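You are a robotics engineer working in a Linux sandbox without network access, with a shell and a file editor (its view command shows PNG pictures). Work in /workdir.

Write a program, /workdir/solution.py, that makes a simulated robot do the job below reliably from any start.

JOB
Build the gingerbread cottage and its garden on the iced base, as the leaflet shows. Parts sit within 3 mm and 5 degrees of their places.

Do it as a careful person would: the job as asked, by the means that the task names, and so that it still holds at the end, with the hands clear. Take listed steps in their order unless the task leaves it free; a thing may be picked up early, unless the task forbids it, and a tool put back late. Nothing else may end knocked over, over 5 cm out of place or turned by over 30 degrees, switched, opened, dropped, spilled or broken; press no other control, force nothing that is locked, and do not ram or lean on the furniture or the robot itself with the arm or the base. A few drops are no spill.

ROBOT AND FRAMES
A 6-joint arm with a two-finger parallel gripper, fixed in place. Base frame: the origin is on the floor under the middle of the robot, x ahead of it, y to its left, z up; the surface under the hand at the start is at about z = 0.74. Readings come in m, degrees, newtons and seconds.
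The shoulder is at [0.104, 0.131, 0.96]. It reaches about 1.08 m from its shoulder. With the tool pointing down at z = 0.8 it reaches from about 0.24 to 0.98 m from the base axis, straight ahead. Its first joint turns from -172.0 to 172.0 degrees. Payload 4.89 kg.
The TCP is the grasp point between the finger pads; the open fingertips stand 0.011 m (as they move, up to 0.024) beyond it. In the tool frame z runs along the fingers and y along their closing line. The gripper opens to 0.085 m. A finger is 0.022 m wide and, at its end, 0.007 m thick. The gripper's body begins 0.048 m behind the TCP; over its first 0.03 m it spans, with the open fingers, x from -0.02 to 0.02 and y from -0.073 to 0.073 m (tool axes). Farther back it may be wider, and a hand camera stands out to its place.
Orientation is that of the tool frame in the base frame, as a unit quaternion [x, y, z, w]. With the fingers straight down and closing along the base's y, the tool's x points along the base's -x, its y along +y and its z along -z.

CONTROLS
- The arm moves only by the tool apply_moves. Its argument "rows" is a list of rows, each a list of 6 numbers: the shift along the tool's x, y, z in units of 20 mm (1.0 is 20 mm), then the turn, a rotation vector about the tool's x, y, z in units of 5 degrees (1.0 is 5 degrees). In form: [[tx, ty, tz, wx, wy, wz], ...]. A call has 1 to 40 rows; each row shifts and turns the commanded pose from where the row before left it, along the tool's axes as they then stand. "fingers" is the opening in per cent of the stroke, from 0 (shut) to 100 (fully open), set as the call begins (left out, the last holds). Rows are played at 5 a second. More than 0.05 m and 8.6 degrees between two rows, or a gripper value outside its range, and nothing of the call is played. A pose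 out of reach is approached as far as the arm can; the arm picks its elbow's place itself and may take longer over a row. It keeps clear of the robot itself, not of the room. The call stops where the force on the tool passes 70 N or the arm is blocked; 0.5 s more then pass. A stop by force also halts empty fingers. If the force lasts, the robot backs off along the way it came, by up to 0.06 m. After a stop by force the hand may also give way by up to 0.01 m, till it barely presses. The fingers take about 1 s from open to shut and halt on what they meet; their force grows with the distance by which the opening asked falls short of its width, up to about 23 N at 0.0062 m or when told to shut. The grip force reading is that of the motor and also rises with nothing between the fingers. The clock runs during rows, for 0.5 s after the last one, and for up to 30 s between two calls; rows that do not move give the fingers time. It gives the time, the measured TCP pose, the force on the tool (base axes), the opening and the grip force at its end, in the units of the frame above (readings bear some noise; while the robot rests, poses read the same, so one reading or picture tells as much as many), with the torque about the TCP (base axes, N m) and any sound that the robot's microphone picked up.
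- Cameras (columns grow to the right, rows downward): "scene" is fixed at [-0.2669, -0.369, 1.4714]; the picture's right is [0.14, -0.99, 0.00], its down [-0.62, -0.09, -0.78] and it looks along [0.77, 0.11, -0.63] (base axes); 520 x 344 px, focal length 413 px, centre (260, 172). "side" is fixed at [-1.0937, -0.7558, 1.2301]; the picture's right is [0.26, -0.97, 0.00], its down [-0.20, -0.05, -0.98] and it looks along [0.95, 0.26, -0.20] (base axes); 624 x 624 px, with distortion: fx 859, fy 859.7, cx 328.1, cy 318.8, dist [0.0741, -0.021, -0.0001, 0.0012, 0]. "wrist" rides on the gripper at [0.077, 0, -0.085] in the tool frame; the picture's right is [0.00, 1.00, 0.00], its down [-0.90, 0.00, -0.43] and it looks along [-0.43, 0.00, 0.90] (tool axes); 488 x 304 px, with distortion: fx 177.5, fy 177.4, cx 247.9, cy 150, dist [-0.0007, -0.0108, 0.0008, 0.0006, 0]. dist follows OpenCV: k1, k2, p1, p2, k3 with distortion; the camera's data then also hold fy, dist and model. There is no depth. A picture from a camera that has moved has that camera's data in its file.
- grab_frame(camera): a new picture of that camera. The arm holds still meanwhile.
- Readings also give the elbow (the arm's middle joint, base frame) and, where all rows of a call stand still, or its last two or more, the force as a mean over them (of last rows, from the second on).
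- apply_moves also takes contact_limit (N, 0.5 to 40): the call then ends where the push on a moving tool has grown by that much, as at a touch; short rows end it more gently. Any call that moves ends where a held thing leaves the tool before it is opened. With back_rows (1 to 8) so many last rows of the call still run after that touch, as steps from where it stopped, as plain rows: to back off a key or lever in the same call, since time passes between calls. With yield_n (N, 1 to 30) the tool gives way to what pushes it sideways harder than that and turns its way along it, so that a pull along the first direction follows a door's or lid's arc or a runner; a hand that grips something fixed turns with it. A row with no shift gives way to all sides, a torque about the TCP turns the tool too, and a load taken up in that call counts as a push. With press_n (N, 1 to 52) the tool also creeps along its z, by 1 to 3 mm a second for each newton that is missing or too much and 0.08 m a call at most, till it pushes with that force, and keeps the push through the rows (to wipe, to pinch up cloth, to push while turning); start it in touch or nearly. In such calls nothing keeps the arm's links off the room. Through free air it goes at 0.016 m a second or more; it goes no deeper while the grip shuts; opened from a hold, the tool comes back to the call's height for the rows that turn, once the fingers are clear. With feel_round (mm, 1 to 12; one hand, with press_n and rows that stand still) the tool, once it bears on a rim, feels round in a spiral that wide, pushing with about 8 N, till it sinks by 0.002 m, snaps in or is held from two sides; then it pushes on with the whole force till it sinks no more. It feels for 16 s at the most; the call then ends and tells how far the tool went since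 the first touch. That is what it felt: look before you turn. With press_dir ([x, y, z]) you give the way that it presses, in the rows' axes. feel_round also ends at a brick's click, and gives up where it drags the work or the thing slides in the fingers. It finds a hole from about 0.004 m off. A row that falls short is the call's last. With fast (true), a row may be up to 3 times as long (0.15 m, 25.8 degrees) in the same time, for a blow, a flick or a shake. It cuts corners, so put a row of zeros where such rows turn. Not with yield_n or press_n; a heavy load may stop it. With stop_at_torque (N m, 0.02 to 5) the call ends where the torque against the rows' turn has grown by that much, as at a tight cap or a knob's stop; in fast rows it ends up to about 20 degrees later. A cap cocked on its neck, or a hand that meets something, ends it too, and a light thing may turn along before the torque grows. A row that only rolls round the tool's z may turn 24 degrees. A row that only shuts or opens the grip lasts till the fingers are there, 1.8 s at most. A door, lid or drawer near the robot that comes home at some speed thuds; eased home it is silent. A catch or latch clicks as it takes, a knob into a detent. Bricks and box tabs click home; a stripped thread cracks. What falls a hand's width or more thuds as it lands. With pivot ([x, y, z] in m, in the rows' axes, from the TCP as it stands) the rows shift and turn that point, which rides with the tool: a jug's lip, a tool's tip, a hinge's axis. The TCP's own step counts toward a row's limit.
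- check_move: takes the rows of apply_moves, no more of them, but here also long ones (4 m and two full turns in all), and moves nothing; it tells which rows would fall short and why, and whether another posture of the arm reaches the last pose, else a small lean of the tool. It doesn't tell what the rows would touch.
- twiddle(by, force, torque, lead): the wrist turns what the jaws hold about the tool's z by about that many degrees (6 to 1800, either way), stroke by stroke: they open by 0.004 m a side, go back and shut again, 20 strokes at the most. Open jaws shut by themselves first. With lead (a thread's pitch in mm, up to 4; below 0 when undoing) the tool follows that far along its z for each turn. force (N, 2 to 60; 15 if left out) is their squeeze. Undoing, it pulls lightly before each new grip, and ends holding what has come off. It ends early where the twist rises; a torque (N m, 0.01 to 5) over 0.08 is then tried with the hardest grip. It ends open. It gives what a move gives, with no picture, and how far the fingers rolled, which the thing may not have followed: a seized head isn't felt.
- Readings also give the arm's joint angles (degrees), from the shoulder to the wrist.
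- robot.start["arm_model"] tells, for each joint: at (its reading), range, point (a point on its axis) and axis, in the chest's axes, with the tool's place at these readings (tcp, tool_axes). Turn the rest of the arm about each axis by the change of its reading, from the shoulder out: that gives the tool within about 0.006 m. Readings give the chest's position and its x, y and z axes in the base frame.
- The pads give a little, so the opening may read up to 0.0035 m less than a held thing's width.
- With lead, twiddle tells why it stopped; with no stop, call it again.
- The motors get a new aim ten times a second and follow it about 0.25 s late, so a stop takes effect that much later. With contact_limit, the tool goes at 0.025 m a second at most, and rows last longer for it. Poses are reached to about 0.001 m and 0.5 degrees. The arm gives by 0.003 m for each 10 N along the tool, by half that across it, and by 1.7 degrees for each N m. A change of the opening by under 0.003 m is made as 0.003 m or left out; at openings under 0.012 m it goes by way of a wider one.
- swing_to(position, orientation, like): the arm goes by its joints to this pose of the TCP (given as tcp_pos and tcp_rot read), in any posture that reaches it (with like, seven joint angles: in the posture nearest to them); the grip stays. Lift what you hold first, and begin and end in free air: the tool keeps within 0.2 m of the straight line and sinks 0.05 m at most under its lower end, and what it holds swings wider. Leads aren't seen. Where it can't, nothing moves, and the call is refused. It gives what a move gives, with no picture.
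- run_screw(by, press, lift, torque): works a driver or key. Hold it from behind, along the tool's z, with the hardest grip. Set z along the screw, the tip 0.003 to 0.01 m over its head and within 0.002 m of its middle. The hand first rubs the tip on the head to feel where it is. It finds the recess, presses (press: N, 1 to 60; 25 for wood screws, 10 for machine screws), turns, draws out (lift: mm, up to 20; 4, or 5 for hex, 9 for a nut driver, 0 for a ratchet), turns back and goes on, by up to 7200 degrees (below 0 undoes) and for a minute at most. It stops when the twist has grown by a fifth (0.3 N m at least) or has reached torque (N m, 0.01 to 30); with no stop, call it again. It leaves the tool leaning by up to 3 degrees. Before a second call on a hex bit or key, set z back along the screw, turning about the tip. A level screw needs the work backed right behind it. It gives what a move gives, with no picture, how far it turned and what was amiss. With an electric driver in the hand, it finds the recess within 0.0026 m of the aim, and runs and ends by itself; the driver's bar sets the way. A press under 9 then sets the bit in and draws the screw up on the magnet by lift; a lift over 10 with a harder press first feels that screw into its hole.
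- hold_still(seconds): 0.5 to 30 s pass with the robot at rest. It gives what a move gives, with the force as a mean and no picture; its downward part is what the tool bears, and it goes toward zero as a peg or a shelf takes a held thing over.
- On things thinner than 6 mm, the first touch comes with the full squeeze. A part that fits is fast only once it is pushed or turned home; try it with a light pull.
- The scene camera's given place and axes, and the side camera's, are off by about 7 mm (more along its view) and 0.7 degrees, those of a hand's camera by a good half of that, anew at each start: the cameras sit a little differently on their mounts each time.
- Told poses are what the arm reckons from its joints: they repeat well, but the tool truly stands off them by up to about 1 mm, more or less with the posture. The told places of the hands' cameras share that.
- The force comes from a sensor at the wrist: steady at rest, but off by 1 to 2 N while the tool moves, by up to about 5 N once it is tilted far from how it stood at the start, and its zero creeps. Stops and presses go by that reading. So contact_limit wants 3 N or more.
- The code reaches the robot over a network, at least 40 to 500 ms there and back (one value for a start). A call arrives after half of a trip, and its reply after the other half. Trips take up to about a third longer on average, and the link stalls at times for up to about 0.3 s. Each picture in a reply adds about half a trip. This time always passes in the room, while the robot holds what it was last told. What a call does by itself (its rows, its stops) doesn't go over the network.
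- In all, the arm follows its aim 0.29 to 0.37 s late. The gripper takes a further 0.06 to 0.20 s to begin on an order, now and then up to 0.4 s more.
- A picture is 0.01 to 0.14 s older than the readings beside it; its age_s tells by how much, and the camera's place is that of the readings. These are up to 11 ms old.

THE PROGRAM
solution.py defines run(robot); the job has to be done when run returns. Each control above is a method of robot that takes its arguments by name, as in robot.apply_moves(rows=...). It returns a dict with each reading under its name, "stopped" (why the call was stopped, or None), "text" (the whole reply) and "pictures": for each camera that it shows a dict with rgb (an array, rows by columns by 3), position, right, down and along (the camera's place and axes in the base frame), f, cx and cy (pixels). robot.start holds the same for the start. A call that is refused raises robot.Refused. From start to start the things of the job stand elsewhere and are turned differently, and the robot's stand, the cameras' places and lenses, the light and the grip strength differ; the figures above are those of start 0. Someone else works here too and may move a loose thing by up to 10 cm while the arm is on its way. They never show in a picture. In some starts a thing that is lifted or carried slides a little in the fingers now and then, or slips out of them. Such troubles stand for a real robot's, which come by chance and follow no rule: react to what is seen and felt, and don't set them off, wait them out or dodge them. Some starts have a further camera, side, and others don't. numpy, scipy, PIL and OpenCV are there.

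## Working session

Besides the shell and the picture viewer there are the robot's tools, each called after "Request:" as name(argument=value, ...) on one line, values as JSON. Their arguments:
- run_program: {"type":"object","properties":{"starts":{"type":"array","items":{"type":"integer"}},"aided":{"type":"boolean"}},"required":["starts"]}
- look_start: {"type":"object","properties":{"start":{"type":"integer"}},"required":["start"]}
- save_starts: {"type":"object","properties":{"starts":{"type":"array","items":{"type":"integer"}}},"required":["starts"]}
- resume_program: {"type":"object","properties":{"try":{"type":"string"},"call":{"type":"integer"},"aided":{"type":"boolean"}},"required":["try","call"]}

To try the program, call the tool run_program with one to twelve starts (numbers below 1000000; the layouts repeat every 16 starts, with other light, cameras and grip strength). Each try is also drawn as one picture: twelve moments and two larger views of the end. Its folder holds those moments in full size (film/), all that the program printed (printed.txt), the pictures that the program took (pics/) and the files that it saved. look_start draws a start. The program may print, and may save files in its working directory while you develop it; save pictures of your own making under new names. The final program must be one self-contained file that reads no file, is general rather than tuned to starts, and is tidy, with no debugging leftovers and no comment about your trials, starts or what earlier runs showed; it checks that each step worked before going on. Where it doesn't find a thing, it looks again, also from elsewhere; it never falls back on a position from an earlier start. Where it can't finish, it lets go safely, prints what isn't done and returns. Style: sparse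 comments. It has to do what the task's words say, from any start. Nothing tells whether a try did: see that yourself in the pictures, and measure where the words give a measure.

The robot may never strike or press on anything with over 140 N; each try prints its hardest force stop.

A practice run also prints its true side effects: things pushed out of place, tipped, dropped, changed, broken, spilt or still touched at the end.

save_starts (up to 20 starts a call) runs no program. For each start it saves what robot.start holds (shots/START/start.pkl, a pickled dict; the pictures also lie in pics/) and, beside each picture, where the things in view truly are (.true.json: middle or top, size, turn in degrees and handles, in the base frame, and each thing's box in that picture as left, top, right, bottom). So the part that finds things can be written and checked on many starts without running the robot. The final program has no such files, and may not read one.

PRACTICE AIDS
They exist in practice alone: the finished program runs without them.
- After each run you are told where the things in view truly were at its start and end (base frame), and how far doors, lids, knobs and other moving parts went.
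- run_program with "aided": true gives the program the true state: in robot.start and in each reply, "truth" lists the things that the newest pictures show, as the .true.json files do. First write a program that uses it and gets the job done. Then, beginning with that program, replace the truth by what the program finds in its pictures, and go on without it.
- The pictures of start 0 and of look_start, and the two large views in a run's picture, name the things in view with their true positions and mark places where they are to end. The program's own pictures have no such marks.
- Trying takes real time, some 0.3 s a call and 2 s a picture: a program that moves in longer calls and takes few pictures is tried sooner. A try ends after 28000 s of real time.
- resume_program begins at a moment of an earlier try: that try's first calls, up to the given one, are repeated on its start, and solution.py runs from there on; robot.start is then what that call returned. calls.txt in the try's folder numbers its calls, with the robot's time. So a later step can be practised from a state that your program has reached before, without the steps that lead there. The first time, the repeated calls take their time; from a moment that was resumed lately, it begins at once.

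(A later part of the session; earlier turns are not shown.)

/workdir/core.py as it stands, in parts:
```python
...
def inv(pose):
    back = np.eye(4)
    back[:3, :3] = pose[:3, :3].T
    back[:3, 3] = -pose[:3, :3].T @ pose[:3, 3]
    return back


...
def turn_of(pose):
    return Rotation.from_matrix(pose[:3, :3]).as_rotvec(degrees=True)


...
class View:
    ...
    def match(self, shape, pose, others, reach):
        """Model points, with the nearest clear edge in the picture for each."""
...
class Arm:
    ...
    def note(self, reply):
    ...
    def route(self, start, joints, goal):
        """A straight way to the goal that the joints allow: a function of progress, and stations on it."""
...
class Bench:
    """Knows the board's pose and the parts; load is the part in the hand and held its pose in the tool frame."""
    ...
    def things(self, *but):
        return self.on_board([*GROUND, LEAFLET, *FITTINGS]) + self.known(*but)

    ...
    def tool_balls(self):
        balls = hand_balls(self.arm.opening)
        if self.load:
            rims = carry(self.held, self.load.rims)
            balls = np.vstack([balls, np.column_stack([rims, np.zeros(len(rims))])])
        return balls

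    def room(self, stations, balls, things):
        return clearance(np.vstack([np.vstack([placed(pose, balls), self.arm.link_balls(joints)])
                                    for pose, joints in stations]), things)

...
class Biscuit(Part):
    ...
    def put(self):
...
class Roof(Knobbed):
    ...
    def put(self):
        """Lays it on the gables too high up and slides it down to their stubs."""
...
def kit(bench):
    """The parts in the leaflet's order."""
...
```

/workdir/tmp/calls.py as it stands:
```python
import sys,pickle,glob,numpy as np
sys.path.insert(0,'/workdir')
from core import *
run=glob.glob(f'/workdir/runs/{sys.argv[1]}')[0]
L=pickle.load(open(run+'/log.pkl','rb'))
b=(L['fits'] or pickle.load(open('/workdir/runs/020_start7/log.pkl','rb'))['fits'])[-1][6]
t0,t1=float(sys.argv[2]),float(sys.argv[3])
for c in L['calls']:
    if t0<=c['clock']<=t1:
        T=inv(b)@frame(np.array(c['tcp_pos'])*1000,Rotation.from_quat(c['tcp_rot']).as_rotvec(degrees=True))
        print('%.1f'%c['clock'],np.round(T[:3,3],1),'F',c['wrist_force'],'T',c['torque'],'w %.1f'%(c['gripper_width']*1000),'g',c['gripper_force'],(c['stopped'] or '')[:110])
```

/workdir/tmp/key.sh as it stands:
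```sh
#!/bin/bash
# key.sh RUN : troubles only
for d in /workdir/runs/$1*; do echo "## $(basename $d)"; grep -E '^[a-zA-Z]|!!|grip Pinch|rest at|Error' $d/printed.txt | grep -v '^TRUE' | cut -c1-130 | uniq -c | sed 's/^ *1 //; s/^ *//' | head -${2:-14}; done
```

```bash
cd /workdir; bash tmp/key.sh 037 40
```

```text
## 037_start10
The cottage and its garden are built.
END t=715 cpu 38 views 74 not done: []
## 037_start11
6 left wall: it did not go into its place
grip Pinch w 13.8 [52.5, 24.9, 59.0] [69.3, 69.3, -69.3] tilt 1
rest at [-211.9, 128.5, 3.5] [75.7, 58.1, 58.1]
grip Pinch w 13.8 [52.5, 25.5, 63.7] [100.8, 100.8, -41.8] tilt 46
!! t=743.3 ['heard: thud', 'stopped in row 4: the held thing left the tool; the commanded pose is now the measured one']
left wall: it slipped out of the fingers
grip Pinch w 13.8 [52.5, 25.5, 63.7] [100.8, 100.8, -41.8] tilt 41
rest at [-180.0, 75.0, 0.0] [-0.0, -0.0, -120.0]
Stopped: the left wall could not be put in its place. Not done: left wall, window gable, door gable, left roof, right roof, candy 
END t=829 cpu 65 views 90 not done: ['left wall', 'window gable', 'door gable', 'left roof', 'right roof', 'candy stick', 'notched
## 037_start2
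!! t=342.5 ['stopped in row 7: the held thing left the tool; the commanded pose is now the measured one']
right roof: it slipped out of the fingers
The cottage and its garden are built.
END t=690 cpu 46 views 81 not done: []
## 037_start3
lollipop: the fingers met something
The cottage and its garden are built.
END t=723 cpu 40 views 83 not done: []
## 037_start5
The cottage and its garden are built.
END t=667 cpu 37 views 79 not done: []
## 037_start6
2 door gable: it did not go into its place
rest at [210.7, -8.5, 16.2] [55.1, 62.3, -69.3]
The cottage and its garden are built.
END t=1233 cpu 47 views 119 not done: []
## 037_start8
The cottage and its garden are built.
END t=694 cpu 38 views 79 not done: []
## 037_start9
lollipop: the fingers met something
rest at [-184.0, -24.4, 14.3] [75.8, 55.5, -85.9]
The cottage and its garden are built.
END t=803 cpu 40 views 85 not done: []
```

```bash
cd /workdir && grep -n "" runs/037_start11/printed.txt | sed -n '/fetch left wall/,$p' | head -75 | cut -c1-200
```

```text
35:== fetch left wall t=131 cpu 18 call 69
36:  grip Grip w 7 [0.0, 0.0, 66.0] [-180.0, 0.0, 0.0] tilt 1
37:  fit#17 WALL v[28, 29] 0.85 by [-0.1, 0.0, -0.3] [-0.1, -0.0, 0.1] at [-300.2, -100.3, -0.4] [0.7, 0.0, 0.2]
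38:  feel left 0.00 [-0.1 -0.   0.6]  [ 0.   0.7 -0.1] w 23.9 g 0.1
39:  grasped w 6.8 g 36.3 held [-0.0, -0.4, 65.2] [-179.7, -0.3, -0.1]
40:== put left wall t=143 cpu 18 call 76
41:  feel left 0.00 [ 0.7  0.5 -1.1]  [-0.8  1.   1.3] w 6.5 g 36.0
42:  touch-down: held [-0.0, 0.0, 64.8] [-180.0, 0.0, 0.0]
43:  T v30 true-est [-0.6 -1.4  0.3] tilt 0
44:  fit#18 WALL v[30] 0.66 by [0.0, 0.4, 0.0] [0.2, -0.0, 0.6] at [-71.5, 4.4, 32.5] [0.2, -0.0, -89.6]
45:  fit#19 BASE_TOP v[30] 0.95 by [0.3, -0.2, -0.2] [0.0, 0.0, 0.0] at [0.3, -0.2, -0.2] [0.0, 0.0, 0.0]
46:  feel left 3.75 [ 0.1  0.3 -3.8] stop [-0.6  0.2 -0.1] w 6.8 g 35.7
47:  feel left 1.31 [ 1.   0.3 -1.3] stop [-0.2  0.9  0.9] w 6.5 g 36.4
48:  touch-down: held [-0.0, -0.4, 64.6] [-179.8, 0.9, 0.0]
49:  T v31 true-est [-0.3 -1.7  0.9] tilt 0
50:  fit#20 WALL v[31] 0.48 by [0.0, 0.2, -0.0] [0.2, 0.0, 0.5] at [-71.9, 4.6, 31.9] [0.1, -0.1, -89.3]
51:  fit#21 BASE_TOP v[31] 0.98 by [0.1, -0.3, 0.0] [0.0, 0.0, 0.0] at [0.1, -0.3, 0.0] [0.0, 0.0, 0.0]
52:  feel left 2.88 [-0.1 -0.  -2.9] stop [-0.7 -0.9 -0.1] w 6.8 g 35.4
53:  feel left 1.70 [ 0.2 -0.3 -1.7] stop [0.2 0.5 1.1] w 6.5 g 36.2
54:  touch-down: held [-0.0, -0.6, 64.8] [-179.6, 1.7, -0.0]
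55:  T v32 true-est [-0.4 -2.1  1.3] tilt 0
56:  fit#22 WALL v[32] 0.53 by [-0.0, 0.2, 0.0] [0.1, 0.0, 0.2] at [-71.7, 4.9, 31.5] [0.2, -0.3, -89.7]
57:  fit#23 BASE_TOP v[32] 0.98 by [0.2, -0.1, -0.1] [0.0, 0.0, 0.0] at [0.2, -0.1, -0.1] [0.0, 0.0, 0.0]
58:  feel left 4.14 [-0.2  0.2 -4.1] stop [-0.1  0.4  0.8] w 6.5 g 35.7
59:  feel left 1.30 [-0.5  0.2 -1.3] stop [0.1 0.5 0.7] w 6.5 g 35.8
60:  touch-down: held [-0.0, -0.8, 64.6] [-179.5, 1.9, -0.0]
61:  T v33 true-est [-0.8 -2.2  0.9] tilt 0
62:  fit#24 WALL v[33] 0.46 by [0.0, 0.1, 0.0] [0.2, 0.0, 0.3] at [-71.5, 5.1, 31.9] [0.3, -0.3, -89.8]
63:  fit#25 BASE_TOP v[33] 0.99 by [0.2, -0.3, -0.1] [0.0, 0.0, 0.0] at [0.2, -0.3, -0.1] [0.0, 0.0, 0.0]
64:  feel left 3.65 [ 0.1  0.1 -3.7] stop [-0.1  0.8 -0.5] w 6.8 g 36.4
65:  feel left 1.70 [-0.   0.3 -1.7] stop [0.2 0.4 1.8] w 6.5 g 36.0
66:  touch-down: held [-0.0, -0.9, 64.8] [-179.3, 2.3, -0.0]
67:  T v34 true-est [-0.4 -1.7  1. ] tilt 1
68:  fit#26 WALL v[34] 0.45 by [0.0, 0.3, -0.0] [0.1, 0.0, 0.5] at [-72.3, 5.4, 31.8] [0.5, -0.0, -89.4]
69:  fit#27 BASE_TOP v[34] 0.99 by [0.2, -0.3, -0.2] [0.0, 0.0, 0.0] at [0.2, -0.3, -0.2] [0.0, 0.0, 0.0]
70:  feel left 4.01 [-0.5 -0.1 -4. ] stop [-0.4  0.1  0.7] w 6.5 g 36.1
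71:left wall: it did not go into its place
72:  feel left 0.00 [0.5 0.1 0.3]  [ 0.   0.8 -0.5] w 6.5 g 36.2
73:== put left wall t=211 cpu 19 call 114
74:  feel left 0.00 [ 0.2  0.  -1.4]  [-1.7  1.9  4.3] w 6.5 g 35.5
75:  touch-down: held [-0.1, -1.2, 64.7] [-179.1, 3.2, -0.0]
76:  T v35 true-est [-0.6 -1.8  0.6] tilt 1
77:  fit#28 WALL v[35] 0.51 by [0.0, 0.2, 0.0] [0.2, 0.0, 0.2] at [-71.5, 4.5, 32.2] [0.2, -0.4, -89.9]
78:  fit#29 BASE_TOP v[35] 0.98 by [0.3, -0.2, -0.1] [0.0, 0.0, 0.0] at [0.3, -0.2, -0.1] [0.0, 0.0, 0.0]
79:  feel left 3.87 [ 0.2 -0.  -3.9] stop [0.2 0.4 0.7] w 6.5 g 36.1
80:  feel left 1.80 [-0.4 -0.3 -1.8] stop [0.1 0.5 1.4] w 6.5 g 36.2
81:  touch-down: held [-0.1, -1.4, 65.0] [-178.9, 3.4, -0.0]
82:  T v36 true-est [-0.7 -1.5  0.9] tilt 1
83:  fit#30 WALL v[36] 0.55 by [-0.0, 0.3, 0.0] [0.2, 0.0, 0.3] at [-72.2, 5.2, 31.9] [0.2, 0.0, -89.6]
84:  fit#31 BASE_TOP v[36] 0.99 by [0.1, -0.1, 0.0] [0.0, 0.0, -0.0] at [0.1, -0.1, 0.0] [0.0, 0.0, -0.0]
85:  feel left 3.64 [ 0.  -0.1 -3.6] stop [-0.2  0.1  0.5] w 6.5 g 36.4
86:  feel left 1.30 [ 0.  -0.1 -1.3] stop [0.5 0.1 1.1] w 6.5 g 36.5
87:  touch-down: held [-0.1, -1.7, 64.8] [-178.7, 3.9, -0.0]
88:  T v37 true-est [-1.3 -1.2  1.1] tilt 1
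89:  fit#32 WALL v[37] 0.58 by [-0.0, 0.2, 0.0] [0.3, -0.0, 0.1] at [-71.7, 4.8, 31.7] [0.3, -0.1, -89.9]
90:  fit#33 BASE_TOP v[37] 1.00 by [0.1, -0.1, -0.0] [0.0, 0.0, 0.0] at [0.1, -0.1, -0.0] [0.0, 0.0, 0.0]
91:  feel left 3.42 [-0.4  0.3 -3.4] stop [0.1 0.7 0.5] w 6.5 g 36.3
92:  feel left 1.70 [ 0.2  0.2 -1.7] stop [0.1 0.3 0.8] w 6.5 g 35.7
93:  touch-down: held [-0.1, -1.9, 65.0] [-178.4, 4.0, -0.0]
94:  T v38 true-est [-1.2 -1.4  0.9] tilt 1
95:  fit#34 WALL v[38] 0.58 by [-0.0, 0.2, -0.0] [0.2, -0.0, 0.1] at [-71.6, 5.0, 31.9] [0.5, -0.3, -89.9]
96:  fit#35 BASE_TOP v[38] 0.99 by [0.2, -0.0, -0.0] [0.0, 0.0, 0.0] at [0.2, -0.0, -0.0] [0.0, 0.0, 0.0]
97:  feel left 2.71 [-0.2  0.2 -2.7] stop [-0.5 -0.2  0.9] w 6.5 g 36.5
98:  feel left 1.90 [ 0.5 -0.  -1.9] stop [-0.2  0.5  0.3] w 6.5 g 36.1
99:  touch-down: held [-0.1, -2.1, 65.4] [-178.2, 4.1, -0.0]
100:  T v39 true-est [-1.  -1.6  1.6] tilt 2
101:  fit#36 WALL v[39] 0.48 by [-0.0, 0.3, 0.0] [-0.1, -0.0, 0.2] at [-71.8, 5.2, 31.2] [0.1, -0.0, -90.0]
102:  fit#37 BASE_TOP v[39] 0.99 by [0.2, -0.4, -0.1] [0.0, 0.0, 0.0] at [0.2, -0.4, -0.1] [0.0, 0.0, 0.0]
103:  feel left 2.66 [ 0.5  0.1 -2.7] stop [0.4 0.3 0.5] w 6.5 g 36.0
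104:left wall: it did not go into its place
105:  feel left 0.00 [ 0.4 -0.4 -0.2]  [ 0.4  0.6 -0.9] w 6.5 g 35.9
106:== put left wall t=270 cpu 20 call 150
107:  feel left 4.40 [ 0.3 -0.2 -4.4] stop [0.3 0.2 1.1] w 6.5 g 36.2
108:  touch-down: held [-0.1, -2.4, 68.2] [-178.2, 4.4, -0.0]
109:  T v40 true-est [-2.1 -2.   1. ] tilt 2
```

```bash
cd /workdir && grep -n "" runs/037_start6/printed.txt | sed -n '/fetch door gable/,$p' | head -110 | cut -c1-200
```

```text
68:== fetch door gable t=268 cpu 19 call 128
69:  grip Grip w 7 [0.0, 0.0, 102.0] [-180.0, 0.0, 0.0] tilt 0
70:  fit#27 GABLE v[44, 45] 0.78 by [-0.0, 0.1, -0.1] [-0.0, -0.0, -0.1] at [-300.1, 40.2, -0.2] [-0.1, -0.0, 0.2]
71:  feel left 0.00 [-0.1  0.2 -0.4]  [ 0.3 -0.6  0.1] w 21.8 g 0.1
72:  grasped w 6.6 g 5.6 held [-0.1, -0.4, 102.6] [-179.9, 0.1, -0.2]
73:== put door gable t=282 cpu 20 call 135
74:  feel left 0.00 [ 0.5 -0.3  0.6]  [0.6 0.  0.7] w 6.6 g 5.6
75:  touch-down: held [-0.1, -0.0, 100.5] [180.0, -0.0, -0.0]
76:  T v46 true-est [-54.2   0.   12. ] tilt 77
77:  fit#28 GABLE v[46] 0.28 by [0.0, 0.1, 0.0] [-0.1, 0.0, 0.0] at [-29.8, -34.2, 87.8] [0.1, 0.2, 0.1]
78:  fit#29 BASE_TOP v[46] 0.98 by [0.5, 0.3, 0.0] [0.0, 0.0, -0.0] at [0.5, 0.3, 0.0] [0.0, 0.0, -0.0]
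79:  feel left 23.37 [ -0.3  -0.1 -23.4] stop [1.2 0.  0. ] w 6.6 g 6.2
80:  feel left 0.00 [ 0.1 -0.7  0.2]  [ 0.2 -0.3 -0.4] w 6.6 g 5.4
81:  touch-down: held [-0.2, -0.1, 98.8] [179.9, -0.1, -0.0]
82:  T v47 true-est [-54.1  -0.1  11.6] tilt 78
83:  fit#30 GABLE v[47] 0.19 by [0.0, 0.0, 0.0] [-0.0, -0.0, 0.0] at [-29.7, -34.1, 87.2] [0.2, 0.0, -0.4]
84:  fit#31 BASE_TOP v[47] 1.00 by [0.3, 0.2, -0.0] [0.0, 0.0, -0.1] at [0.3, 0.2, -0.0] [0.0, 0.0, -0.1]
85:  feel left 23.83 [ -0.1  -0.2 -23.8] stop [ 0.7 -0.2  0.3] w 6.6 g 5.8
86:  feel left 0.00 [-0.2  0.4  0.3]  [1.3 0.  0.2] w 6.6 g 5.7
87:  touch-down: held [-0.2, -0.1, 97.0] [179.9, -0.1, 0.0]
88:  T v48 true-est [-54.5  -0.4  10.7] tilt 79
89:  fit#32 GABLE v[48] 0.25 by [-0.0, 0.1, 0.0] [-0.1, -0.0, 0.1] at [-30.2, -34.8, 87.1] [-0.3, 0.1, 0.2]
90:  fit#33 BASE_TOP v[48] 0.99 by [0.3, 0.5, 0.0] [0.0, 0.0, -0.0] at [0.3, 0.5, 0.0] [0.0, 0.0, -0.0]
91:  feel left 26.08 [  0.1  -0.6 -26.1] stop [ 0.5 -0.4  0.2] w 6.6 g 5.1
92:  feel left 0.00 [ 0.2 -0.8 -0.3]  [ 0.3 -0.1  1.4] w 6.6 g 5.4
93:  touch-down: held [-0.2, -0.2, 95.8] [179.8, -0.2, 0.0]
94:  T v49 true-est [-54.2  -0.1  10.1] tilt 79
95:  fit#34 GABLE v[49] 0.19 by [-0.0, 0.0, -0.0] [-0.1, -0.0, 0.1] at [-29.5, -34.3, 87.7] [-0.2, -0.0, -0.2]
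96:  fit#35 BASE_TOP v[49] 1.00 by [0.3, 0.3, -0.0] [0.0, 0.0, -0.0] at [0.3, 0.3, -0.0] [0.0, 0.0, -0.0]
97:  feel left 25.04 [  0.7  -0.7 -25. ] stop [ 0.3 -0.4  1.5] w 6.6 g 5.8
98:  feel left 0.80 [ 0.2 -1.  -0.8] stop [0.8 0.2 1.4] w 6.6 g 6.0
99:  touch-down: held [-0.2, -0.2, 95.1] [179.7, -0.4, 0.0]
100:  T v50 true-est [-53.8  -0.5  10.4] tilt 79
101:  fit#36 GABLE v[50] 0.32 by [0.0, 0.0, 0.0] [-0.0, -0.0, -0.0] at [-30.0, -33.8, 88.4] [0.1, -0.0, 0.1]
102:  fit#37 BASE_TOP v[50] 0.99 by [0.4, 0.3, -0.1] [0.0, 0.0, -0.1] at [0.4, 0.3, -0.1] [0.0, 0.0, -0.1]
103:  feel left 27.17 [  0.1  -0.7 -27.2] stop [0.6 0.1 0.5] w 6.6 g 5.7
104:door gable: it did not go into its place
105:  feel left 0.00 [-0.3 -0.3 -0. ]  [ 0.8  0.2 -0.5] w 6.6 g 5.5
106:== put door gable t=404 cpu 21 call 177
107:  feel left 0.00 [ 0.6 -0.1 -1.4]  [ 0.3 -1.   3.4] w 6.6 g 5.7
108:  touch-down: held [-0.2, -0.2, 95.0] [179.7, -0.3, 0.0]
109:  T v51 true-est [-53.7  -1.1  10.2] tilt 79
110:  fit#38 GABLE v[51] 0.25 by [-0.0, -0.1, 0.0] [0.1, 0.0, -0.1] at [-30.1, -34.6, 88.6] [0.3, -0.1, 0.1]
111:  fit#39 BASE_TOP v[51] 0.99 by [0.4, 0.4, 0.0] [0.0, 0.0, -0.1] at [0.4, 0.4, 0.0] [0.0, 0.0, -0.1]
112:  feel left 26.17 [  0.4  -0.6 -26.2] stop [ 0.3 -0.3  0.6] w 6.6 g 6.0
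113:  feel left 1.20 [ 0.1 -0.5 -1.2] stop [ 0.9 -0.8  1.4] w 6.6 g 5.1
114:  touch-down: held [-0.2, -0.1, 94.7] [179.8, -0.2, 0.0]
115:  T v52 true-est [-53.5  -0.9   9.7] tilt 79
116:  fit#40 GABLE v[52] 0.13 by [0.0, -0.0, 0.0] [0.0, 0.0, 0.0] at [-29.5, -35.8, 88.1] [-0.2, -0.1, 0.2]
117:  fit#41 BASE_TOP v[52] 0.99 by [0.1, 0.3, 0.1] [0.0, 0.0, -0.1] at [0.1, 0.3, 0.1] [0.0, 0.0, -0.1]
118:  feel left 26.07 [  0.1  -0.6 -26.1] stop [-0.1  0.1 -0.1] w 6.6 g 5.3
119:  feel left 1.30 [ 0.7 -1.1 -1.3] stop [0.6 0.  1.2] w 6.6 g 5.6
120:  touch-down: held [-0.2, -0.1, 94.5] [179.8, -0.3, 0.0]
121:  T v53 true-est [-53.3  -0.8  10.6] tilt 79
122:  fit#42 GABLE v[53] 0.21 by [-0.0, -0.0, -0.0] [-0.0, -0.0, 0.1] at [-29.9, -34.3, 88.2] [-0.0, 0.1, 0.3]
123:  fit#43 BASE_TOP v[53] 0.98 by [0.4, 0.5, -0.1] [0.0, 0.0, -0.1] at [0.4, 0.5, -0.1] [0.0, 0.0, -0.1]
124:  feel left 26.36 [  0.6  -0.7 -26.4] stop [ 0.6 -0.1  0.1] w 6.6 g 5.0
125:  feel left 0.00 [ 0.7 -0.9 -0.7]  [ 0.6 -0.7  1.3] w 6.6 g 6.0
126:  touch-down: held [-0.2, -0.1, 93.7] [179.8, -0.4, 0.0]
127:  T v54 true-est [-53.2  -0.4  10.2] tilt 79
128:  fit#44 GABLE v[54] 0.21 by [-0.0, -0.0, 0.0] [0.0, -0.0, 0.1] at [-29.8, -34.5, 87.6] [0.1, -0.1, 0.4]
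129:  fit#45 BASE_TOP v[54] 1.00 by [0.3, 0.5, 0.1] [0.0, 0.0, -0.0] at [0.3, 0.5, 0.1] [0.0, 0.0, -0.0]
130:  feel left 24.62 [  0.4  -0.5 -24.6] stop [0.5 0.  0.1] w 6.6 g 5.6
131:  feel left 1.30 [ 0.3 -0.1 -1.3] stop [0.9 0.  0.7] w 6.6 g 5.1
132:  touch-down: held [-0.2, -0.1, 93.5] [179.8, -0.5, 0.0]
133:  T v55 true-est [-52.3  -0.3  10.5] tilt 79
134:  fit#46 GABLE v[55] 0.24 by [-0.0, 0.1, 0.0] [-0.1, -0.0, -0.0] at [-29.9, -35.4, 88.3] [-0.1, -0.2, -0.1]
135:  fit#47 BASE_TOP v[55] 0.99 by [0.2, 0.6, 0.0] [0.0, 0.0, -0.0] at [0.2, 0.6, 0.0] [0.0, 0.0, -0.0]
136:  feel left 27.95 [  0.   -1.  -27.9] stop [ 1.4 -0.2 -0.4] w 6.6 g 5.3
137:door gable: it did not go into its place
138:  feel left 0.00 [ 0.  -0.5  0.4]  [ 0.3 -0.4 -0.6] w 6.6 g 5.5
139:== put door gable t=527 cpu 22 call 221
140:  feel left 0.90 [-0.  -0.4 -0.9] stop [0.8 0.  1.9] w 6.6 g 5.7
141:  touch-down: held [-0.2, -0.2, 92.9] [179.7, -0.5, -0.0]
142:  T v56 true-est [-52.2   0.    9.8] tilt 79
143:  fit#48 GABLE v[56] 0.33 by [-0.0, 0.1, 0.0] [-0.0, -0.0, 0.1] at [-30.9, -35.3, 88.0] [-0.3, -0.0, 0.0]
144:  fit#49 BASE_TOP v[56] 1.00 by [0.4, 0.2, 0.1] [0.0, 0.0, -0.1] at [0.4, 0.2, 0.1] [0.0, 0.0, -0.1]
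145:  feel left 25.40 [  0.3  -0.4 -25.4] stop [ 1.3  0.  -0.6] w 6.6 g 5.4
146:  feel left 0.80 [ 0.7 -0.8 -0.8] stop [ 1.1 -0.5  1.7] w 6.6 g 5.3
147:  touch-down: held [-0.2, -0.3, 92.2] [179.6, -0.7, 0.0]
148:  T v57 true-est [-50.8  -0.3   2.6] tilt 70
149:  fit#50 GABLE v[57] 0.33 by [0.0, -0.1, 0.0] [0.1, -0.0, -0.2] at [-30.0, -33.9, 88.2] [0.4, -0.3, -0.2]
150:  fit#51 BASE_TOP v[57] 0.99 by [0.3, 0.4, 0.1] [0.0, 0.0, -0.0] at [0.3, 0.4, 0.1] [0.0, 0.0, -0.0]
151:  feel left 23.82 [  0.8  -0.4 -23.8] stop [ 0.2 -0.1  0.1] w 6.6 g 5.9
152:  feel left 0.60 [ 0.1 -0.9 -0.6] stop [1.3 0.1 0.9] w 6.6 g 5.8
153:  touch-down: held [-0.2, -0.3, 91.3] [179.7, -0.4, 0.0]
154:  T v58 true-est [-49.    0.2  -4.6] tilt 60
155:  fit#52 GABLE v[58] 0.26 by [0.0, -0.0, -0.0] [0.0, -0.0, -0.1] at [-30.0, -33.7, 88.4] [0.3, 0.0, -0.3]
156:  fit#53 BASE_TOP v[58] 0.99 by [0.3, 0.3, 0.1] [0.0, 0.0, -0.0] at [0.3, 0.3, 0.1] [0.0, 0.0, -0.0]
157:  feel left 25.76 [  0.1  -0.8 -25.8] stop [ 1.   0.3 -0.3] w 6.6 g 5.6
158:  feel left 35.30 [  0.1  -1.4 -35.3] stop [ 1.  -0.1 -0.8] w 6.6 g 4.8
159:  touch-down: held [0.0, -0.1, 125.1] [179.8, -0.3, -0.0]
160:  T v59 true-est [-47.6  -0.1  24.5] tilt 53
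161:  fit#54 GABLE v[59] 0.40 by [-0.0, 0.0, 0.0] [-0.0, 0.0, 0.0] at [-30.6, -34.3, 88.3] [-0.1, 0.1, -0.1]
162:  fit#55 BASE_TOP v[59] 0.98 by [0.4, 0.5, -0.1] [0.0, 0.0, -0.0] at [0.4, 0.5, -0.1] [0.0, 0.0, -0.0]
163:  feel left 0.00 [-0.2 -1.   0. ]  [ 1.2 -0.2 -0.2] w 6.6 g 4.6
164:== confirm door gable t=627 cpu 23 call 258
165:  fit#56 GABLE v[60] 0.22 by [0.2, 0.2, -0.1] [0.5, -0.4, 0.3] at [-28.4, -33.5, 15.3] [0.4, -0.2, 0.7]
166:  fit#57 GABLE v[60, 61] 0.15 by [-0.4, 0.3, 0.6] [0.6, 0.2, 0.1] at [-29.0, -33.4, 16.0] [0.5, 0.4, 0.5]
167:== hunt door gable t=634 cpu 23 call 262
168:  fit#58 GABLE v[64, 65, 66] 0.81 by [0.5, -2.0, 3.3] [-1.2, -0.1, 0.2] at [-163.6, -33.2, 9.7] [0.7, -9.7, 0.1]
169:  fit#59 GABLE v[64, 65, 66] 0.28 by [0.1, 0.6, 2.3] [1.2, 1.0, -1.3] at [-183.0, -34.3, 120.4] [-1.9, 171.3, 0.9]
170:  fit#60 GABLE v[64, 65, 66] 0.81 by [0.8, -2.1, 3.3] [-1.0, 0.1, 0.2] at [-163.6, -33.2, 9.7] [0.7, -9.7, 0.1]
171:  fit#61 GABLE v[64, 65, 66] 0.27 by [-0.6, 0.8, 1.8] [1.3, 1.0, -1.5] at [-183.0, -33.6, 121.0] [-2.1, 171.2, 0.4]
172:  fit#62 GABLE v[64, 65, 66] 0.81 by [0.8, -2.3, 3.6] [-1.1, -0.0, -0.0] at [-163.6, -33.2, 9.6] [0.7, -9.7, 0.1]
173:  fit#63 GABLE v[64, 65, 66] 0.27 by [-0.4, 0.6, 1.3] [1.3, 0.6, -1.6] at [-183.0, -33.8, 121.1] [-2.6, 170.9, 0.5]
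174:== fetch door gable t=654 cpu 27 call 273
175:  grip Grip w 7 [0.0, 0.0, 102.0] [-180.0, 0.0, 0.0] tilt 10
176:  fit#64 GABLE v[64, 65, 66, 67] 0.82 by [-0.0, -0.1, 0.0] [-0.0, 0.0, 0.0] at [-163.6, -33.3, 9.7] [0.6, -9.6, 0.1]
177:  feel left 0.00 [ 0.1 -0.4  0.4]  [1.9 0.5 0.5] w 23.8 g 0.1
```

```bash
cd /workdir && S=2 python3 tmp/fits.py 037:11 18 19 26 27 && grep -n "" runs/037_start11/printed.txt | sed -n 12,36p | cut -c1-200; grep -h "grasped w [67]" runs/03[0-7]*/printed.txt | awk '{print $5}' | sort -n | awk '{printf "%s ", $1}'
```

```text
12:  fit#8 ROOF v[16, 17] 0.87 by [-0.4, -0.1, 0.2] [0.0, 0.1, 0.2] at [239.5, 11.1, 0.2] [0.1, 0.1, -90.0]
13:== hunt lollipop t=58 cpu 16 call 31
14:  fit#9 BALL v[22, 23] 0.97 by [-0.2, -0.3, -0.6] [0.0, 0.0, 0.0] at [-184.3, 0.8, 16.0] [0.0, 0.0, 135.2]
15:  fit#10 LOLLIPOP v[22, 23] 0.76 by [0.0, 0.0, 0.0] [-1.2, -0.9, -0.0] at [-184.3, 0.8, 16.0] [-95.4, 23.1, 123.9]
16:== confirm right wall t=82 cpu 16 call 43
17:  fit#11 WALL v[24] 0.88 by [-0.2, -0.2, -0.2] [0.1, 0.0, -0.0] at [-300.2, -30.2, -0.2] [0.8, 0.0, -0.0]
18:== fetch right wall t=85 cpu 17 call 45
19:  grip Grip w 7 [0.0, 0.0, 66.0] [-180.0, 0.0, 0.0] tilt 1
20:  fit#12 WALL v[24, 25] 0.80 by [0.1, -0.4, -0.1] [-0.3, 0.0, 0.0] at [-300.1, -30.6, -0.3] [0.5, 0.0, 0.0]
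21:  feel left 0.00 [-0.3  0.3  0. ]  [-0.4  0.8  0.1] w 23.6 g 0.1
22:  grasped w 6.8 g 10.9 held [0.2, -0.1, 65.9] [179.9, 0.4, 0.0]
23:== put right wall t=97 cpu 17 call 52
24:  feel left 0.00 [ 1. -0. -1.]  [-0.5  0.5  0.1] w 6.8 g 11.3
25:  touch-down: held [0.2, 0.0, 65.4] [180.0, -0.0, -0.0]
26:  T v26 true-est [-0.2 -1.7  0.6] tilt 0
27:  fit#13 WALL v[26] 0.78 by [0.0, -0.7, 0.0] [0.1, -0.0, -0.4] at [11.1, 4.3, 32.2] [0.0, 0.2, -90.3]
28:  fit#14 BASE_TOP v[26] 0.99 by [0.1, 0.1, 0.1] [0.0, 0.0, -0.0] at [0.1, 0.1, 0.1] [0.0, 0.0, -0.0]
29:  feel left 0.00 [ 0.4 -0.1  0.1]  [-0.3  0.5 -0.5] w 6.8 g 10.8
30:  feel left 2.18 [-0.9 -0.3 -2.2] stop [0.  0.5 0.5] w 6.8 g 10.8
31:== confirm right wall t=125 cpu 17 call 65
32:  fit#15 WALL v[27] 0.73 by [-0.9, -0.6, -1.0] [-0.3, 0.5, -0.5] at [11.8, 4.7, 6.8] [0.5, -0.0, -90.7]
33:== confirm left wall t=128 cpu 17 call 67
34:  fit#16 WALL v[28] 0.85 by [-0.1, -0.3, -0.1] [0.1, 0.0, 0.1] at [-300.1, -100.3, -0.1] [0.8, 0.0, 0.1]
35:== fetch left wall t=131 cpu 18 call 69
36:  grip Grip w 7 [0.0, 0.0, 66.0] [-180.0, 0.0, 0.0] tilt 1
1.8 1.9 2.1 2.2 2.2 2.4 2.5 2.5 2.6 2.6 2.8 2.9 2.9 3.0 3.1 3.2 3.2 3.2 3.4 3.4 3.4 3.5 3.6 3.6 3.6 3.6 3.6 3.8 4.1 4.2 4.3 4.3 4.7 5.6 5.6 6.2 6.3 6.4 6.8 7.0 7.1 7.2 7.6 8.4 8.4 8.4 9.1 9.9 10.2 10.6 10.9 11.0 11.2 11.5 12.2 12.2 12.3 12.4 12.6 12.6 17.6 18.9 18.9 19.0 19.1 19.3 19.4 19.4 19.5 19.6 19.6 19.7 19.8 20.0 20.0 20.1 20.1 20.2 20.2 20.2 20.2 20.3 20.3 20.5 20.6 20.6 20.7 20.8 23.8 24.1 24.8 25.4 25.5 25.5 25.6 25.6 25.9 25.9 26.1 26.7 26.7 26.8 27.7 28.0 28.1 28.9 29.6 30.6 30.6 30.7 30.8 32.8 33.3 33.5 33.6 33.9 34.0 34.7 35.0 35.4 36.2 36.3 36.4 36.5 36.8 37.2 37.3 37.3 37.6 37.8 38.2 
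```

View /workdir/tmp/a.png

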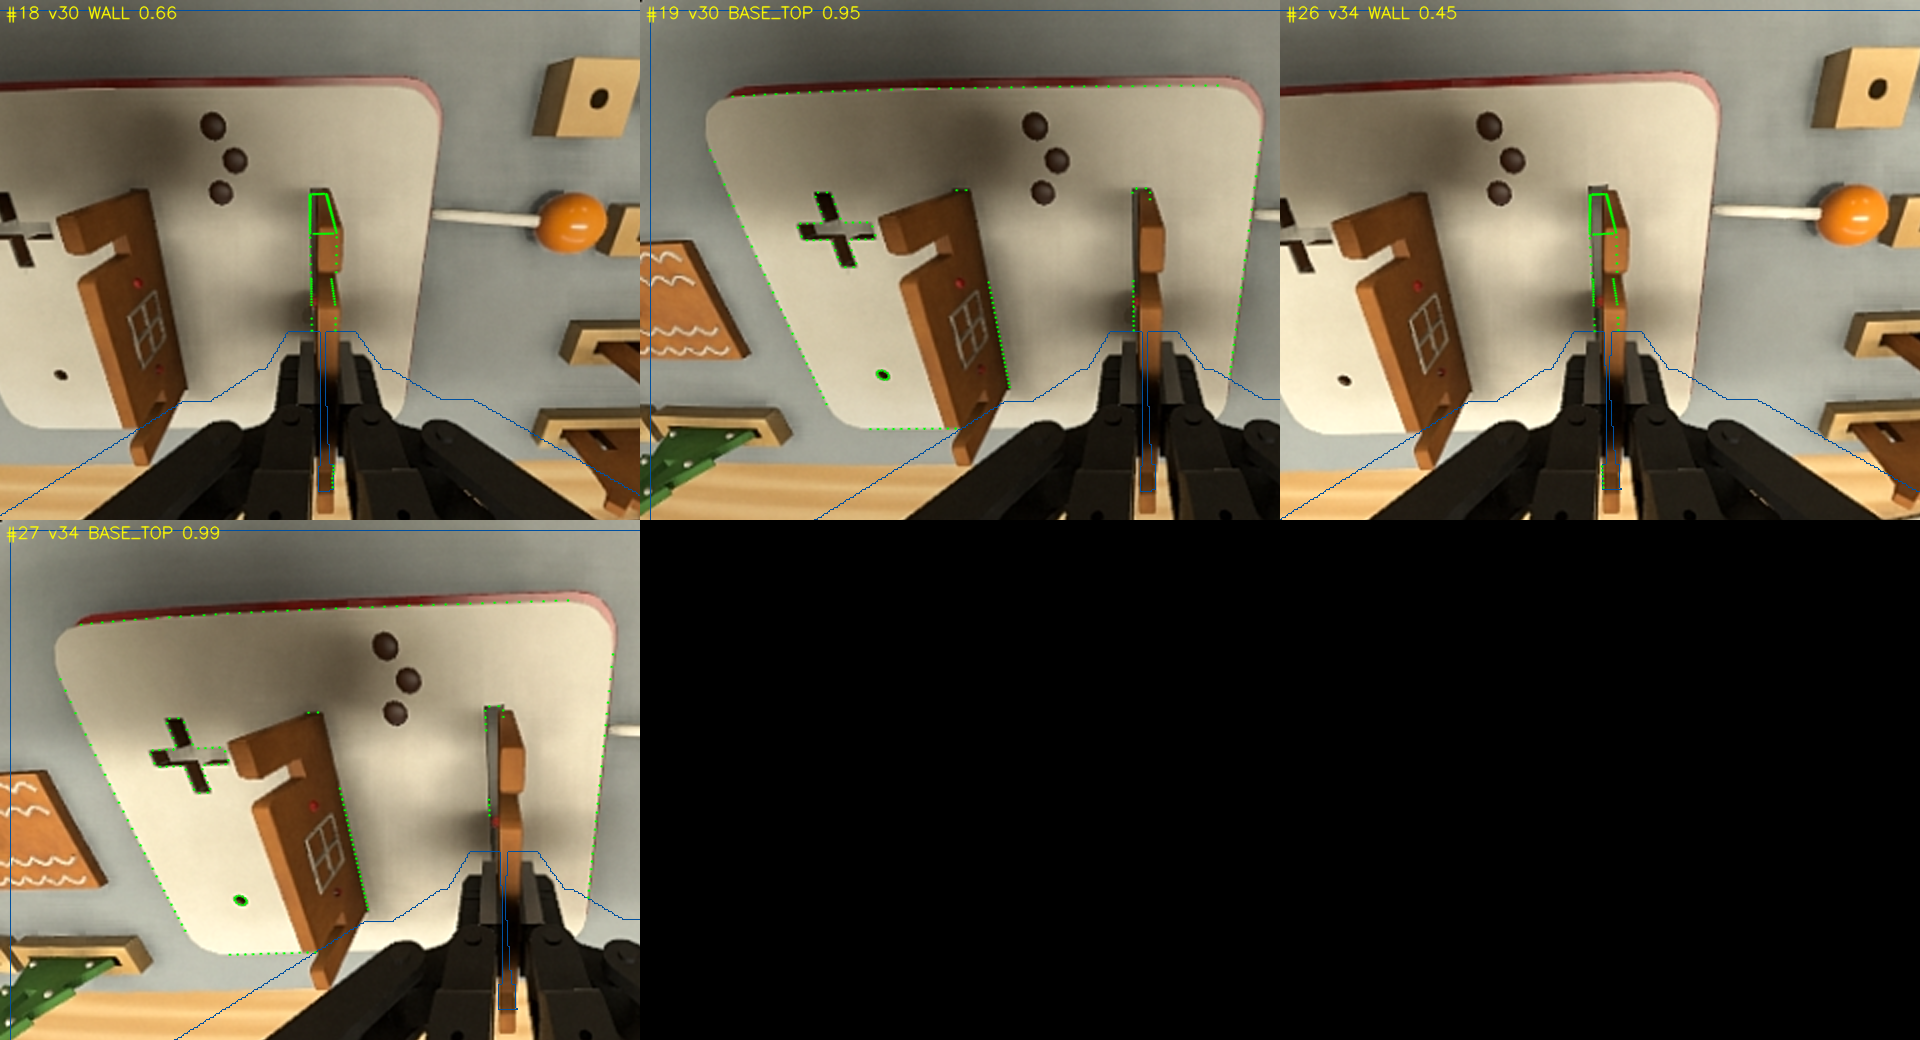

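```bash
cd /workdir && python3 tmp/calls.py 037_start6 270 312 | cut -c1-220; S=2 python3 tmp/fits.py 037:6 27 28; grep "grasped" runs/037_start6/printed.txt
```

```text
270.6 [-288.1   33.6  148.8] F [0.8, -0.8, 0.8] T [0.1, 0.12, 0.02] w 21.8 g 0.0 
273.0 [-300.1   40.2  153.8] F [-0.1, -0.2, 0.2] T [0.02, -0.01, 0.02] w 21.8 g 0.1 
275.0 [-300.1   40.4  147. ] F [0.2, -0.8, 0.4] T [0.11, 0.05, 0.02] w 21.8 g 0.1 
277.8 [-300.2   40.1  102.2] F [0.3, -0.6, 0.1] T [0.07, 0.04, 0.02] w 21.8 g 0.1 
280.1 [-300.2   40.1  102.4] F [0.3, -0.3, 0.0] T [0.05, 0.0, 0.01] w 6.6 g 5.6 
282.1 [-300.1   40.   119.9] F [0.6, 0.0, -1.1] T [0.01, 0.09, -0.01] w 6.6 g 5.6 
288.3 [-29.4 -73.5 143.1] F [1.0, -0.1, 0.3] T [0.01, 0.16, -0.02] w 6.6 g 5.4 
290.9 [-29.4 -73.7 118.5] F [0.6, 0.0, 0.7] T [0.03, 0.09, 0.02] w 6.6 g 5.6 
294.0 [-29.3 -34.6 188.3] F [0.7, -0.3, -0.7] T [0.01, 0.14, 0.0] w 6.6 g 5.3 
296.6 [-29.2 -34.6 184.2] F [0.6, 0.1, 0.4] T [-0.04, 0.12, 0.02] w 6.6 g 5.4 
298.6 [-28.7 -34.4 184.3] F [0.9, -0.1, -0.2] T [-0.02, 0.16, 0.03] w 6.6 g 5.1 
300.5 [-28.7 -34.4 184.3] F [0.8, -0.2, 0.1] T [-0.02, 0.14, 0.01] w 6.6 g 5.1 
302.5 [-29.2 -34.8 184.2] F [0.7, 0.0, -0.6] T [-0.01, 0.13, 0.01] w 6.6 g 4.8 
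306.8 [-29.7 -34.8 139.4] F [1.2, 0.0, 0.0] T [-0.05, 0.18, 0.01] w 6.6 g 6.2 stopped in row 17: the force on the tool changed by as much as was asked; the commanded pose now lies on the r
310.4 [-29.8 -73.3 194.3] F [1.4, -0.5, -0.2] T [0.04, 0.21, 0.0] w 6.6 g 5.1 
  grasped w 6.6 g 6.3 held [-0.1, -0.3, 65.6] [-179.8, -0.2, -0.1]
  grasped w 6.6 g 7.6 held [0.0, -0.0, 65.2] [179.9, -0.4, -0.2]
  grasped w 6.6 g 17.6 held [0.3, 0.3, 102.2] [-179.9, -0.1, -0.0]
  grasped w 6.6 g 5.6 held [-0.1, -0.4, 102.6] [-179.9, 0.1, -0.2]
  grasped w 6.6 g 6.4 held [-0.1, 0.2, 101.9] [-179.9, 0.0, -0.0]
  grasped w 18.3 g 6.7 held [0.7, -0.4, 32.0] [-179.8, -0.4, -0.1]
  grasped w 18.3 g 7.4 held [-0.2, 0.2, 31.3] [179.8, 0.3, -0.2]
  grasped w 12.1 g 7.7 held [-0.4, 0.2, 20.4] [-127.0, 127.4, 0.1]
  grasped w 6.6 g 2.5 held [-0.2, -0.0, 72.4] [179.9, 0.1, -0.4]
  grasped w 7.0 g 2.9 held [0.4, 0.1, 107.6] [179.9, 0.2, -0.3]
  grasped w 28.9 g 5.5 held [-2.2, -0.2, 15.7] [-19.8, -101.3, -16.2]
  grasped w 28.1 g 5.6 held [-2.3, 0.4, 16.1] [5.6, -133.2, 10.1]
```

View /workdir/tmp/a.png

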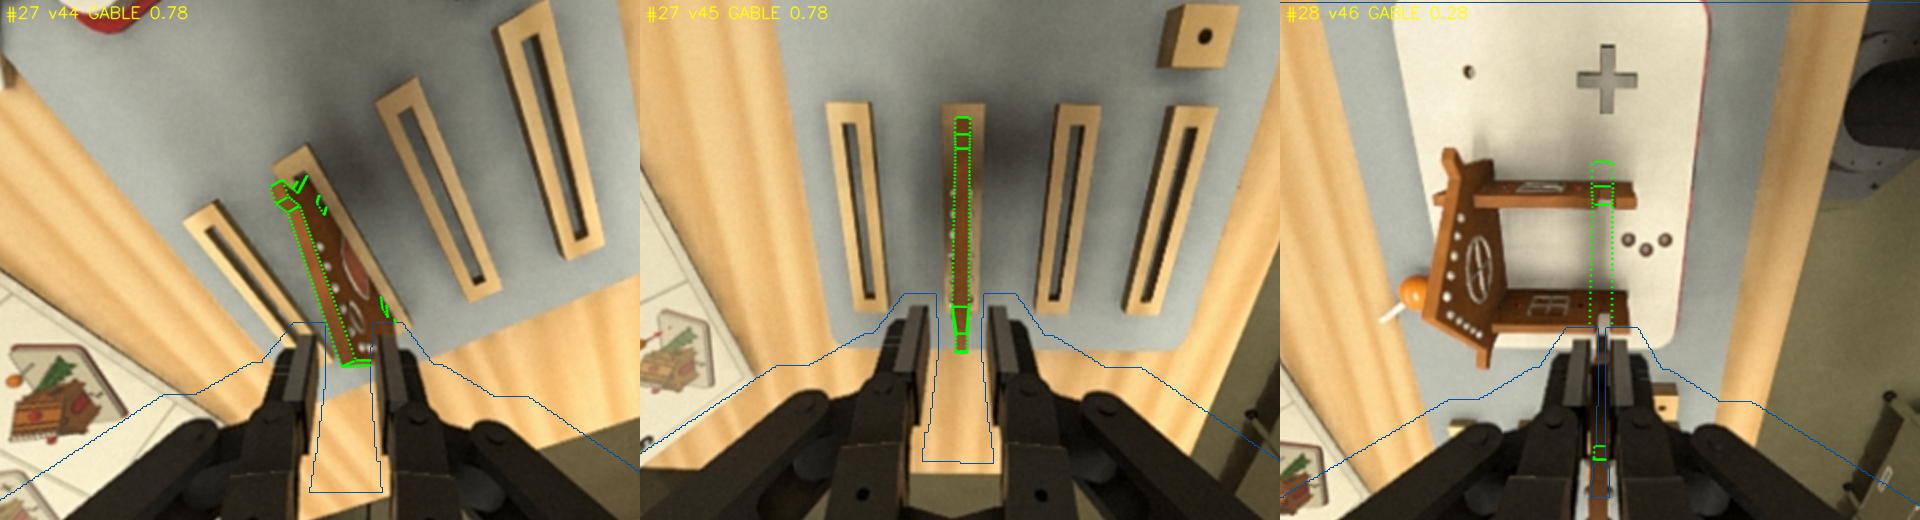

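```bash
cd /workdir && ls runs/037_start6 | head; sed -n 133,138p runs/037_start6/calls.txt | cut -c1-900; cat tmp/calls.py
```

```text
calls.txt
film
film.png
log.pkl
pics
printed.txt
solution.py
133 277.8 s apply_moves
134 280.1 s apply_moves
135 282.1 s apply_moves
136 288.3 s apply_moves
137 290.9 s apply_moves
138 294.0 s apply_moves
import sys,pickle,glob,numpy as np
sys.path.insert(0,'/workdir')
from core import *
run=glob.glob(f'/workdir/runs/{sys.argv[1]}')[0]
L=pickle.load(open(run+'/log.pkl','rb'))
b=(L['fits'] or pickle.load(open('/workdir/runs/020_start7/log.pkl','rb'))['fits'])[-1][6]
t0,t1=float(sys.argv[2]),float(sys.argv[3])
for c in L['calls']:
    if t0<=c['clock']<=t1:
        T=inv(b)@frame(np.array(c['tcp_pos'])*1000,Rotation.from_quat(c['tcp_rot']).as_rotvec(degrees=True))
        print('%.1f'%c['clock'],np.round(T[:3,3],1),'F',c['wrist_force'],'T',c['torque'],'w %.1f'%(c['gripper_width']*1000),'g',c['gripper_force'],(c['stopped'] or '')[:110])
```

```bash
cd /workdir && cat > tmp/replan.py <<'EOF'
import sys,pickle,numpy as np
sys.path.insert(0,'/workdir')
from core import *
L=pickle.load(open('runs/037_start6/log.pkl','rb'))
st=pickle.load(open('shots/6/start.pkl','rb'))
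class R: start=st
b=Bench(R()); b.board=L['fits'][-1][6]; b.parts=kit(b)
for p in b.parts[:3]: p.pose=b.board@p.place
c=[c for c in L['calls'] if abs(c['clock']-282.1)<0.1][0]
b.arm.note(c); b.arm.aim=b.arm.tool
p=b.parts[3]; b.load=p; b.grip=p.top_grips[0]; b.held=inv(b.grip.pose)
def mv(*goals,**k):
    for g in goals: print(np.round((inv(b.board)@g)[:3,3]), np.round(turn_of(inv(b.board)@g@b.held)))
    pose,j=b.arm.aim,b.arm.joints
    for g in goals:
        way,turn,stations=b.arm.route(pose,j,g); print(turn,[round(b.room([s],b.tool_balls(),b.things())) for s in stations]); pose,j=stations[-1]
    raise SystemExit
b.arm.move=mv
p.put()
EOF
python3 tmp/replan.py
```

```text
[-300.   40.  142.] [   0.   -0. -180.]
[-165.  -74.  142.] [  0.  -0. 180.]
[-30. -74. 142.] [  0.  -0. 180.]
0.0 [17, 28]
0.3296888510319981 [28, 28, 31, 32, 29, 28, 28, 28, 26, 24, 24, 22]
3.851747169068312e-15 [22, 18, 18, 17, 18, 18, 18, 18, 17, 18]
```

```bash
cd /workdir && cat > tmp/slips.py <<'EOF'
import glob,re
rows=[]
for f in sorted(glob.glob('runs/0*/printed.txt')):
    g=None;name=None;kind=None; maxdev=0
    for l in open(f):
        m=re.match(r'== fetch (.*) t=',l)
        if m: name=m.group(1)
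        m=re.match(r'  grip (\w+)',l)
        if m: kind=m.group(1)
        m=re.match(r'  grasped w ([\d.]+) g ([\d.]+)',l)
        if m: rows.append([f.split('/')[1],name,kind,float(m.group(2)),False,0,0]); first=True
        if rows and 'left the tool' in l and rows[-1][0]==f.split('/')[1]: rows[-1][4]=True
        m=re.match(r'  T v\d+ true-est \[\s*(\S+)\s+(\S+)\s+(\S+)\s*\] tilt (\d+)',l)
        if m and rows and first:
            first=False; rows[-1][5]=[float(m.group(k)) for k in (1,2,3)]; rows[-1][6]=int(m.group(4))
print(len(rows))
for r in rows:
    if r[2]!='Pinch' and (r[4] or (r[5] and (max(map(abs,r[5]))>3.2 or (r[6]>3 and r[1] and ('wall' in r[1] or 'gable' in r[1] or 'tree' in r[1]))))): print(r)
EOF
python3 tmp/slips.py
```

```text
323
['020_start7', 'left roof', None, 10.6, False, [-7.9, -0.4, 9.5], 45]
['020_start7', 'right roof', None, 9.7, False, [9.0, -0.3, 8.9], 47]
['020_start7', 'lollipop', None, 7.7, False, [-0.8, 0.2, -23.9], 5]
['020_start7', 'lollipop', None, 8.2, False, [-0.2, -0.8, -24.9], 2]
['020_start7', 'lollipop', None, 8.5, False, [0.8, -0.4, -25.4], 1]
['020_start7', 'lollipop', None, 8.4, False, [-0.7, 0.1, -25.0], 2]
['020_start7', 'lollipop', None, 8.1, False, [3.3, 0.9, -24.8], 6]
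['020_start7', 'lollipop', None, 7.3, False, [-1.0, -1.0, -24.8], 5]
['020_start7', 'lollipop', None, 7.8, False, [4.0, 2.4, -25.0], 9]
['026_start7', 'lollipop', None, 8.6, True, 0, 0]
['029_start0', 'left roof', None, 9.8, False, [-6.6, -0.3, 6.1], 42]
['029_start1', 'left roof', None, 9.8, False, [-8.7, 0.2, 8.3], 45]
['029_start1', 'right roof', None, 9.5, False, [9.7, -0.1, 8.6], 45]
['029_start2', 'door gable', None, 26.3, True, 0, 0]
['029_start4', 'left roof', None, 15.5, False, [-7.9, -0.7, 9.6], 45]
['029_start4', 'left roof', None, 12.9, False, [-10.3, -0.2, 8.6], 47]
['029_start5', 'right wall', None, 38.0, True, 0, 0]
['029_start6', 'window gable', None, 5.3, True, 0, 0]
['030_start0', 'right roof', 'Grip', 11.3, False, [10.7, 0.1, 11.1], 50]
['030_start0', 'lollipop', 'Grip', 9.0, True, 0, 0]
['030_start1', 'left roof', 'Grip', 10.9, False, [-9.2, 0.4, 8.7], 45]
['030_start1', 'right roof', 'Grip', 10.0, False, [12.5, 0.4, 8.8], 49]
['030_start4', 'left roof', 'Grip', 14.8, False, [-7.8, -0.6, 10.9], 44]
['030_start4', 'right roof', 'Grip', 12.7, False, [7.5, -0.7, 10.8], 46]
['030_start7', 'left roof', 'Grip', 11.0, False, [-10.7, 0.3, 11.1], 51]
['030_start7', 'right roof', 'Grip', 10.5, False, [11.5, 0.2, 10.9], 50]
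['031_start1', 'left roof', 'Grip', 9.6, False, [-9.0, -0.1, 8.5], 45]
['031_start1', 'right roof', 'Grip', 9.7, False, [9.3, -0.6, 9.2], 45]
['031_start10', 'left roof', 'Grip', 14.0, False, [-9.4, 0.6, 8.8], 48]
['031_start10', 'right roof', 'Grip', 14.1, False, [10.6, -0.2, 12.9], 40]
['031_start3', 'door gable', 'Grip', 36.4, True, 0, 0]
['031_start3', 'left roof', 'Grip', 15.1, True, 0, 0]
['031_start3', 'left roof', 'Grip', 15.0, False, [-8.3, -0.4, 7.6], 45]
['031_start3', 'right roof', 'Grip', 12.9, False, [7.0, -0.3, 5.9], 48]
['031_start9', 'left wall', 'Grip', 7.2, True, 0, 0]
['034_start4', 'door gable', 'Grip', 12.3, True, 0, 0]
['034_start7', 'door gable', 'Grip', 20.0, True, 0, 0]
['037_start10', 'left roof', 'Grip', 14.5, False, [-9.4, 0.3, 9.0], 45]
['037_start10', 'right roof', 'Grip', 14.2, False, [10.6, -0.9, 9.8], 45]
['037_start2', 'left roof', 'Grip', 10.6, False, [-8.4, 0.2, 8.8], 45]
['037_start2', 'right roof', 'Grip', 11.1, True, 0, 0]
['037_start2', 'right roof', 'Grip', 10.9, False, [9.1, -0.5, 8.5], 45]
['037_start2', 'lollipop', 'Grip', 8.3, False, [1.0, -3.5, 0.4], 8]
['037_start3', 'left roof', 'Grip', 14.2, False, [-10.2, -0.4, 8.9], 45]
['037_start3', 'right roof', 'Grip', 14.7, False, [9.1, 0.4, 9.5], 45]
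['037_start5', 'left roof', 'Grip', 15.2, False, [-9.2, 0.3, 8.7], 45]
['037_start5', 'right roof', 'Grip', 12.7, False, [8.2, -0.1, 10.1], 45]
['037_start6', 'door gable', 'Grip', 5.6, False, [-54.2, 0.0, 12.0], 77]
['037_start6', 'left roof', 'Grip', 6.7, False, [-4.3, -0.1, 4.7], 41]
['037_start6', 'right roof', 'Grip', 7.4, False, [9.6, -0.7, 8.8], 45]
['037_start8', 'left roof', 'Grip', 15.3, False, [-9.6, -0.8, 9.3], 45]
['037_start8', 'right roof', 'Grip', 14.5, False, [9.9, -1.3, 8.3], 45]
['037_start9', 'left roof', 'Grip', 9.5, False, [-9.6, 0.2, 9.9], 45]
['037_start9', 'right roof', 'Grip', 8.7, False, [9.3, 0.3, 9.4], 45]
```

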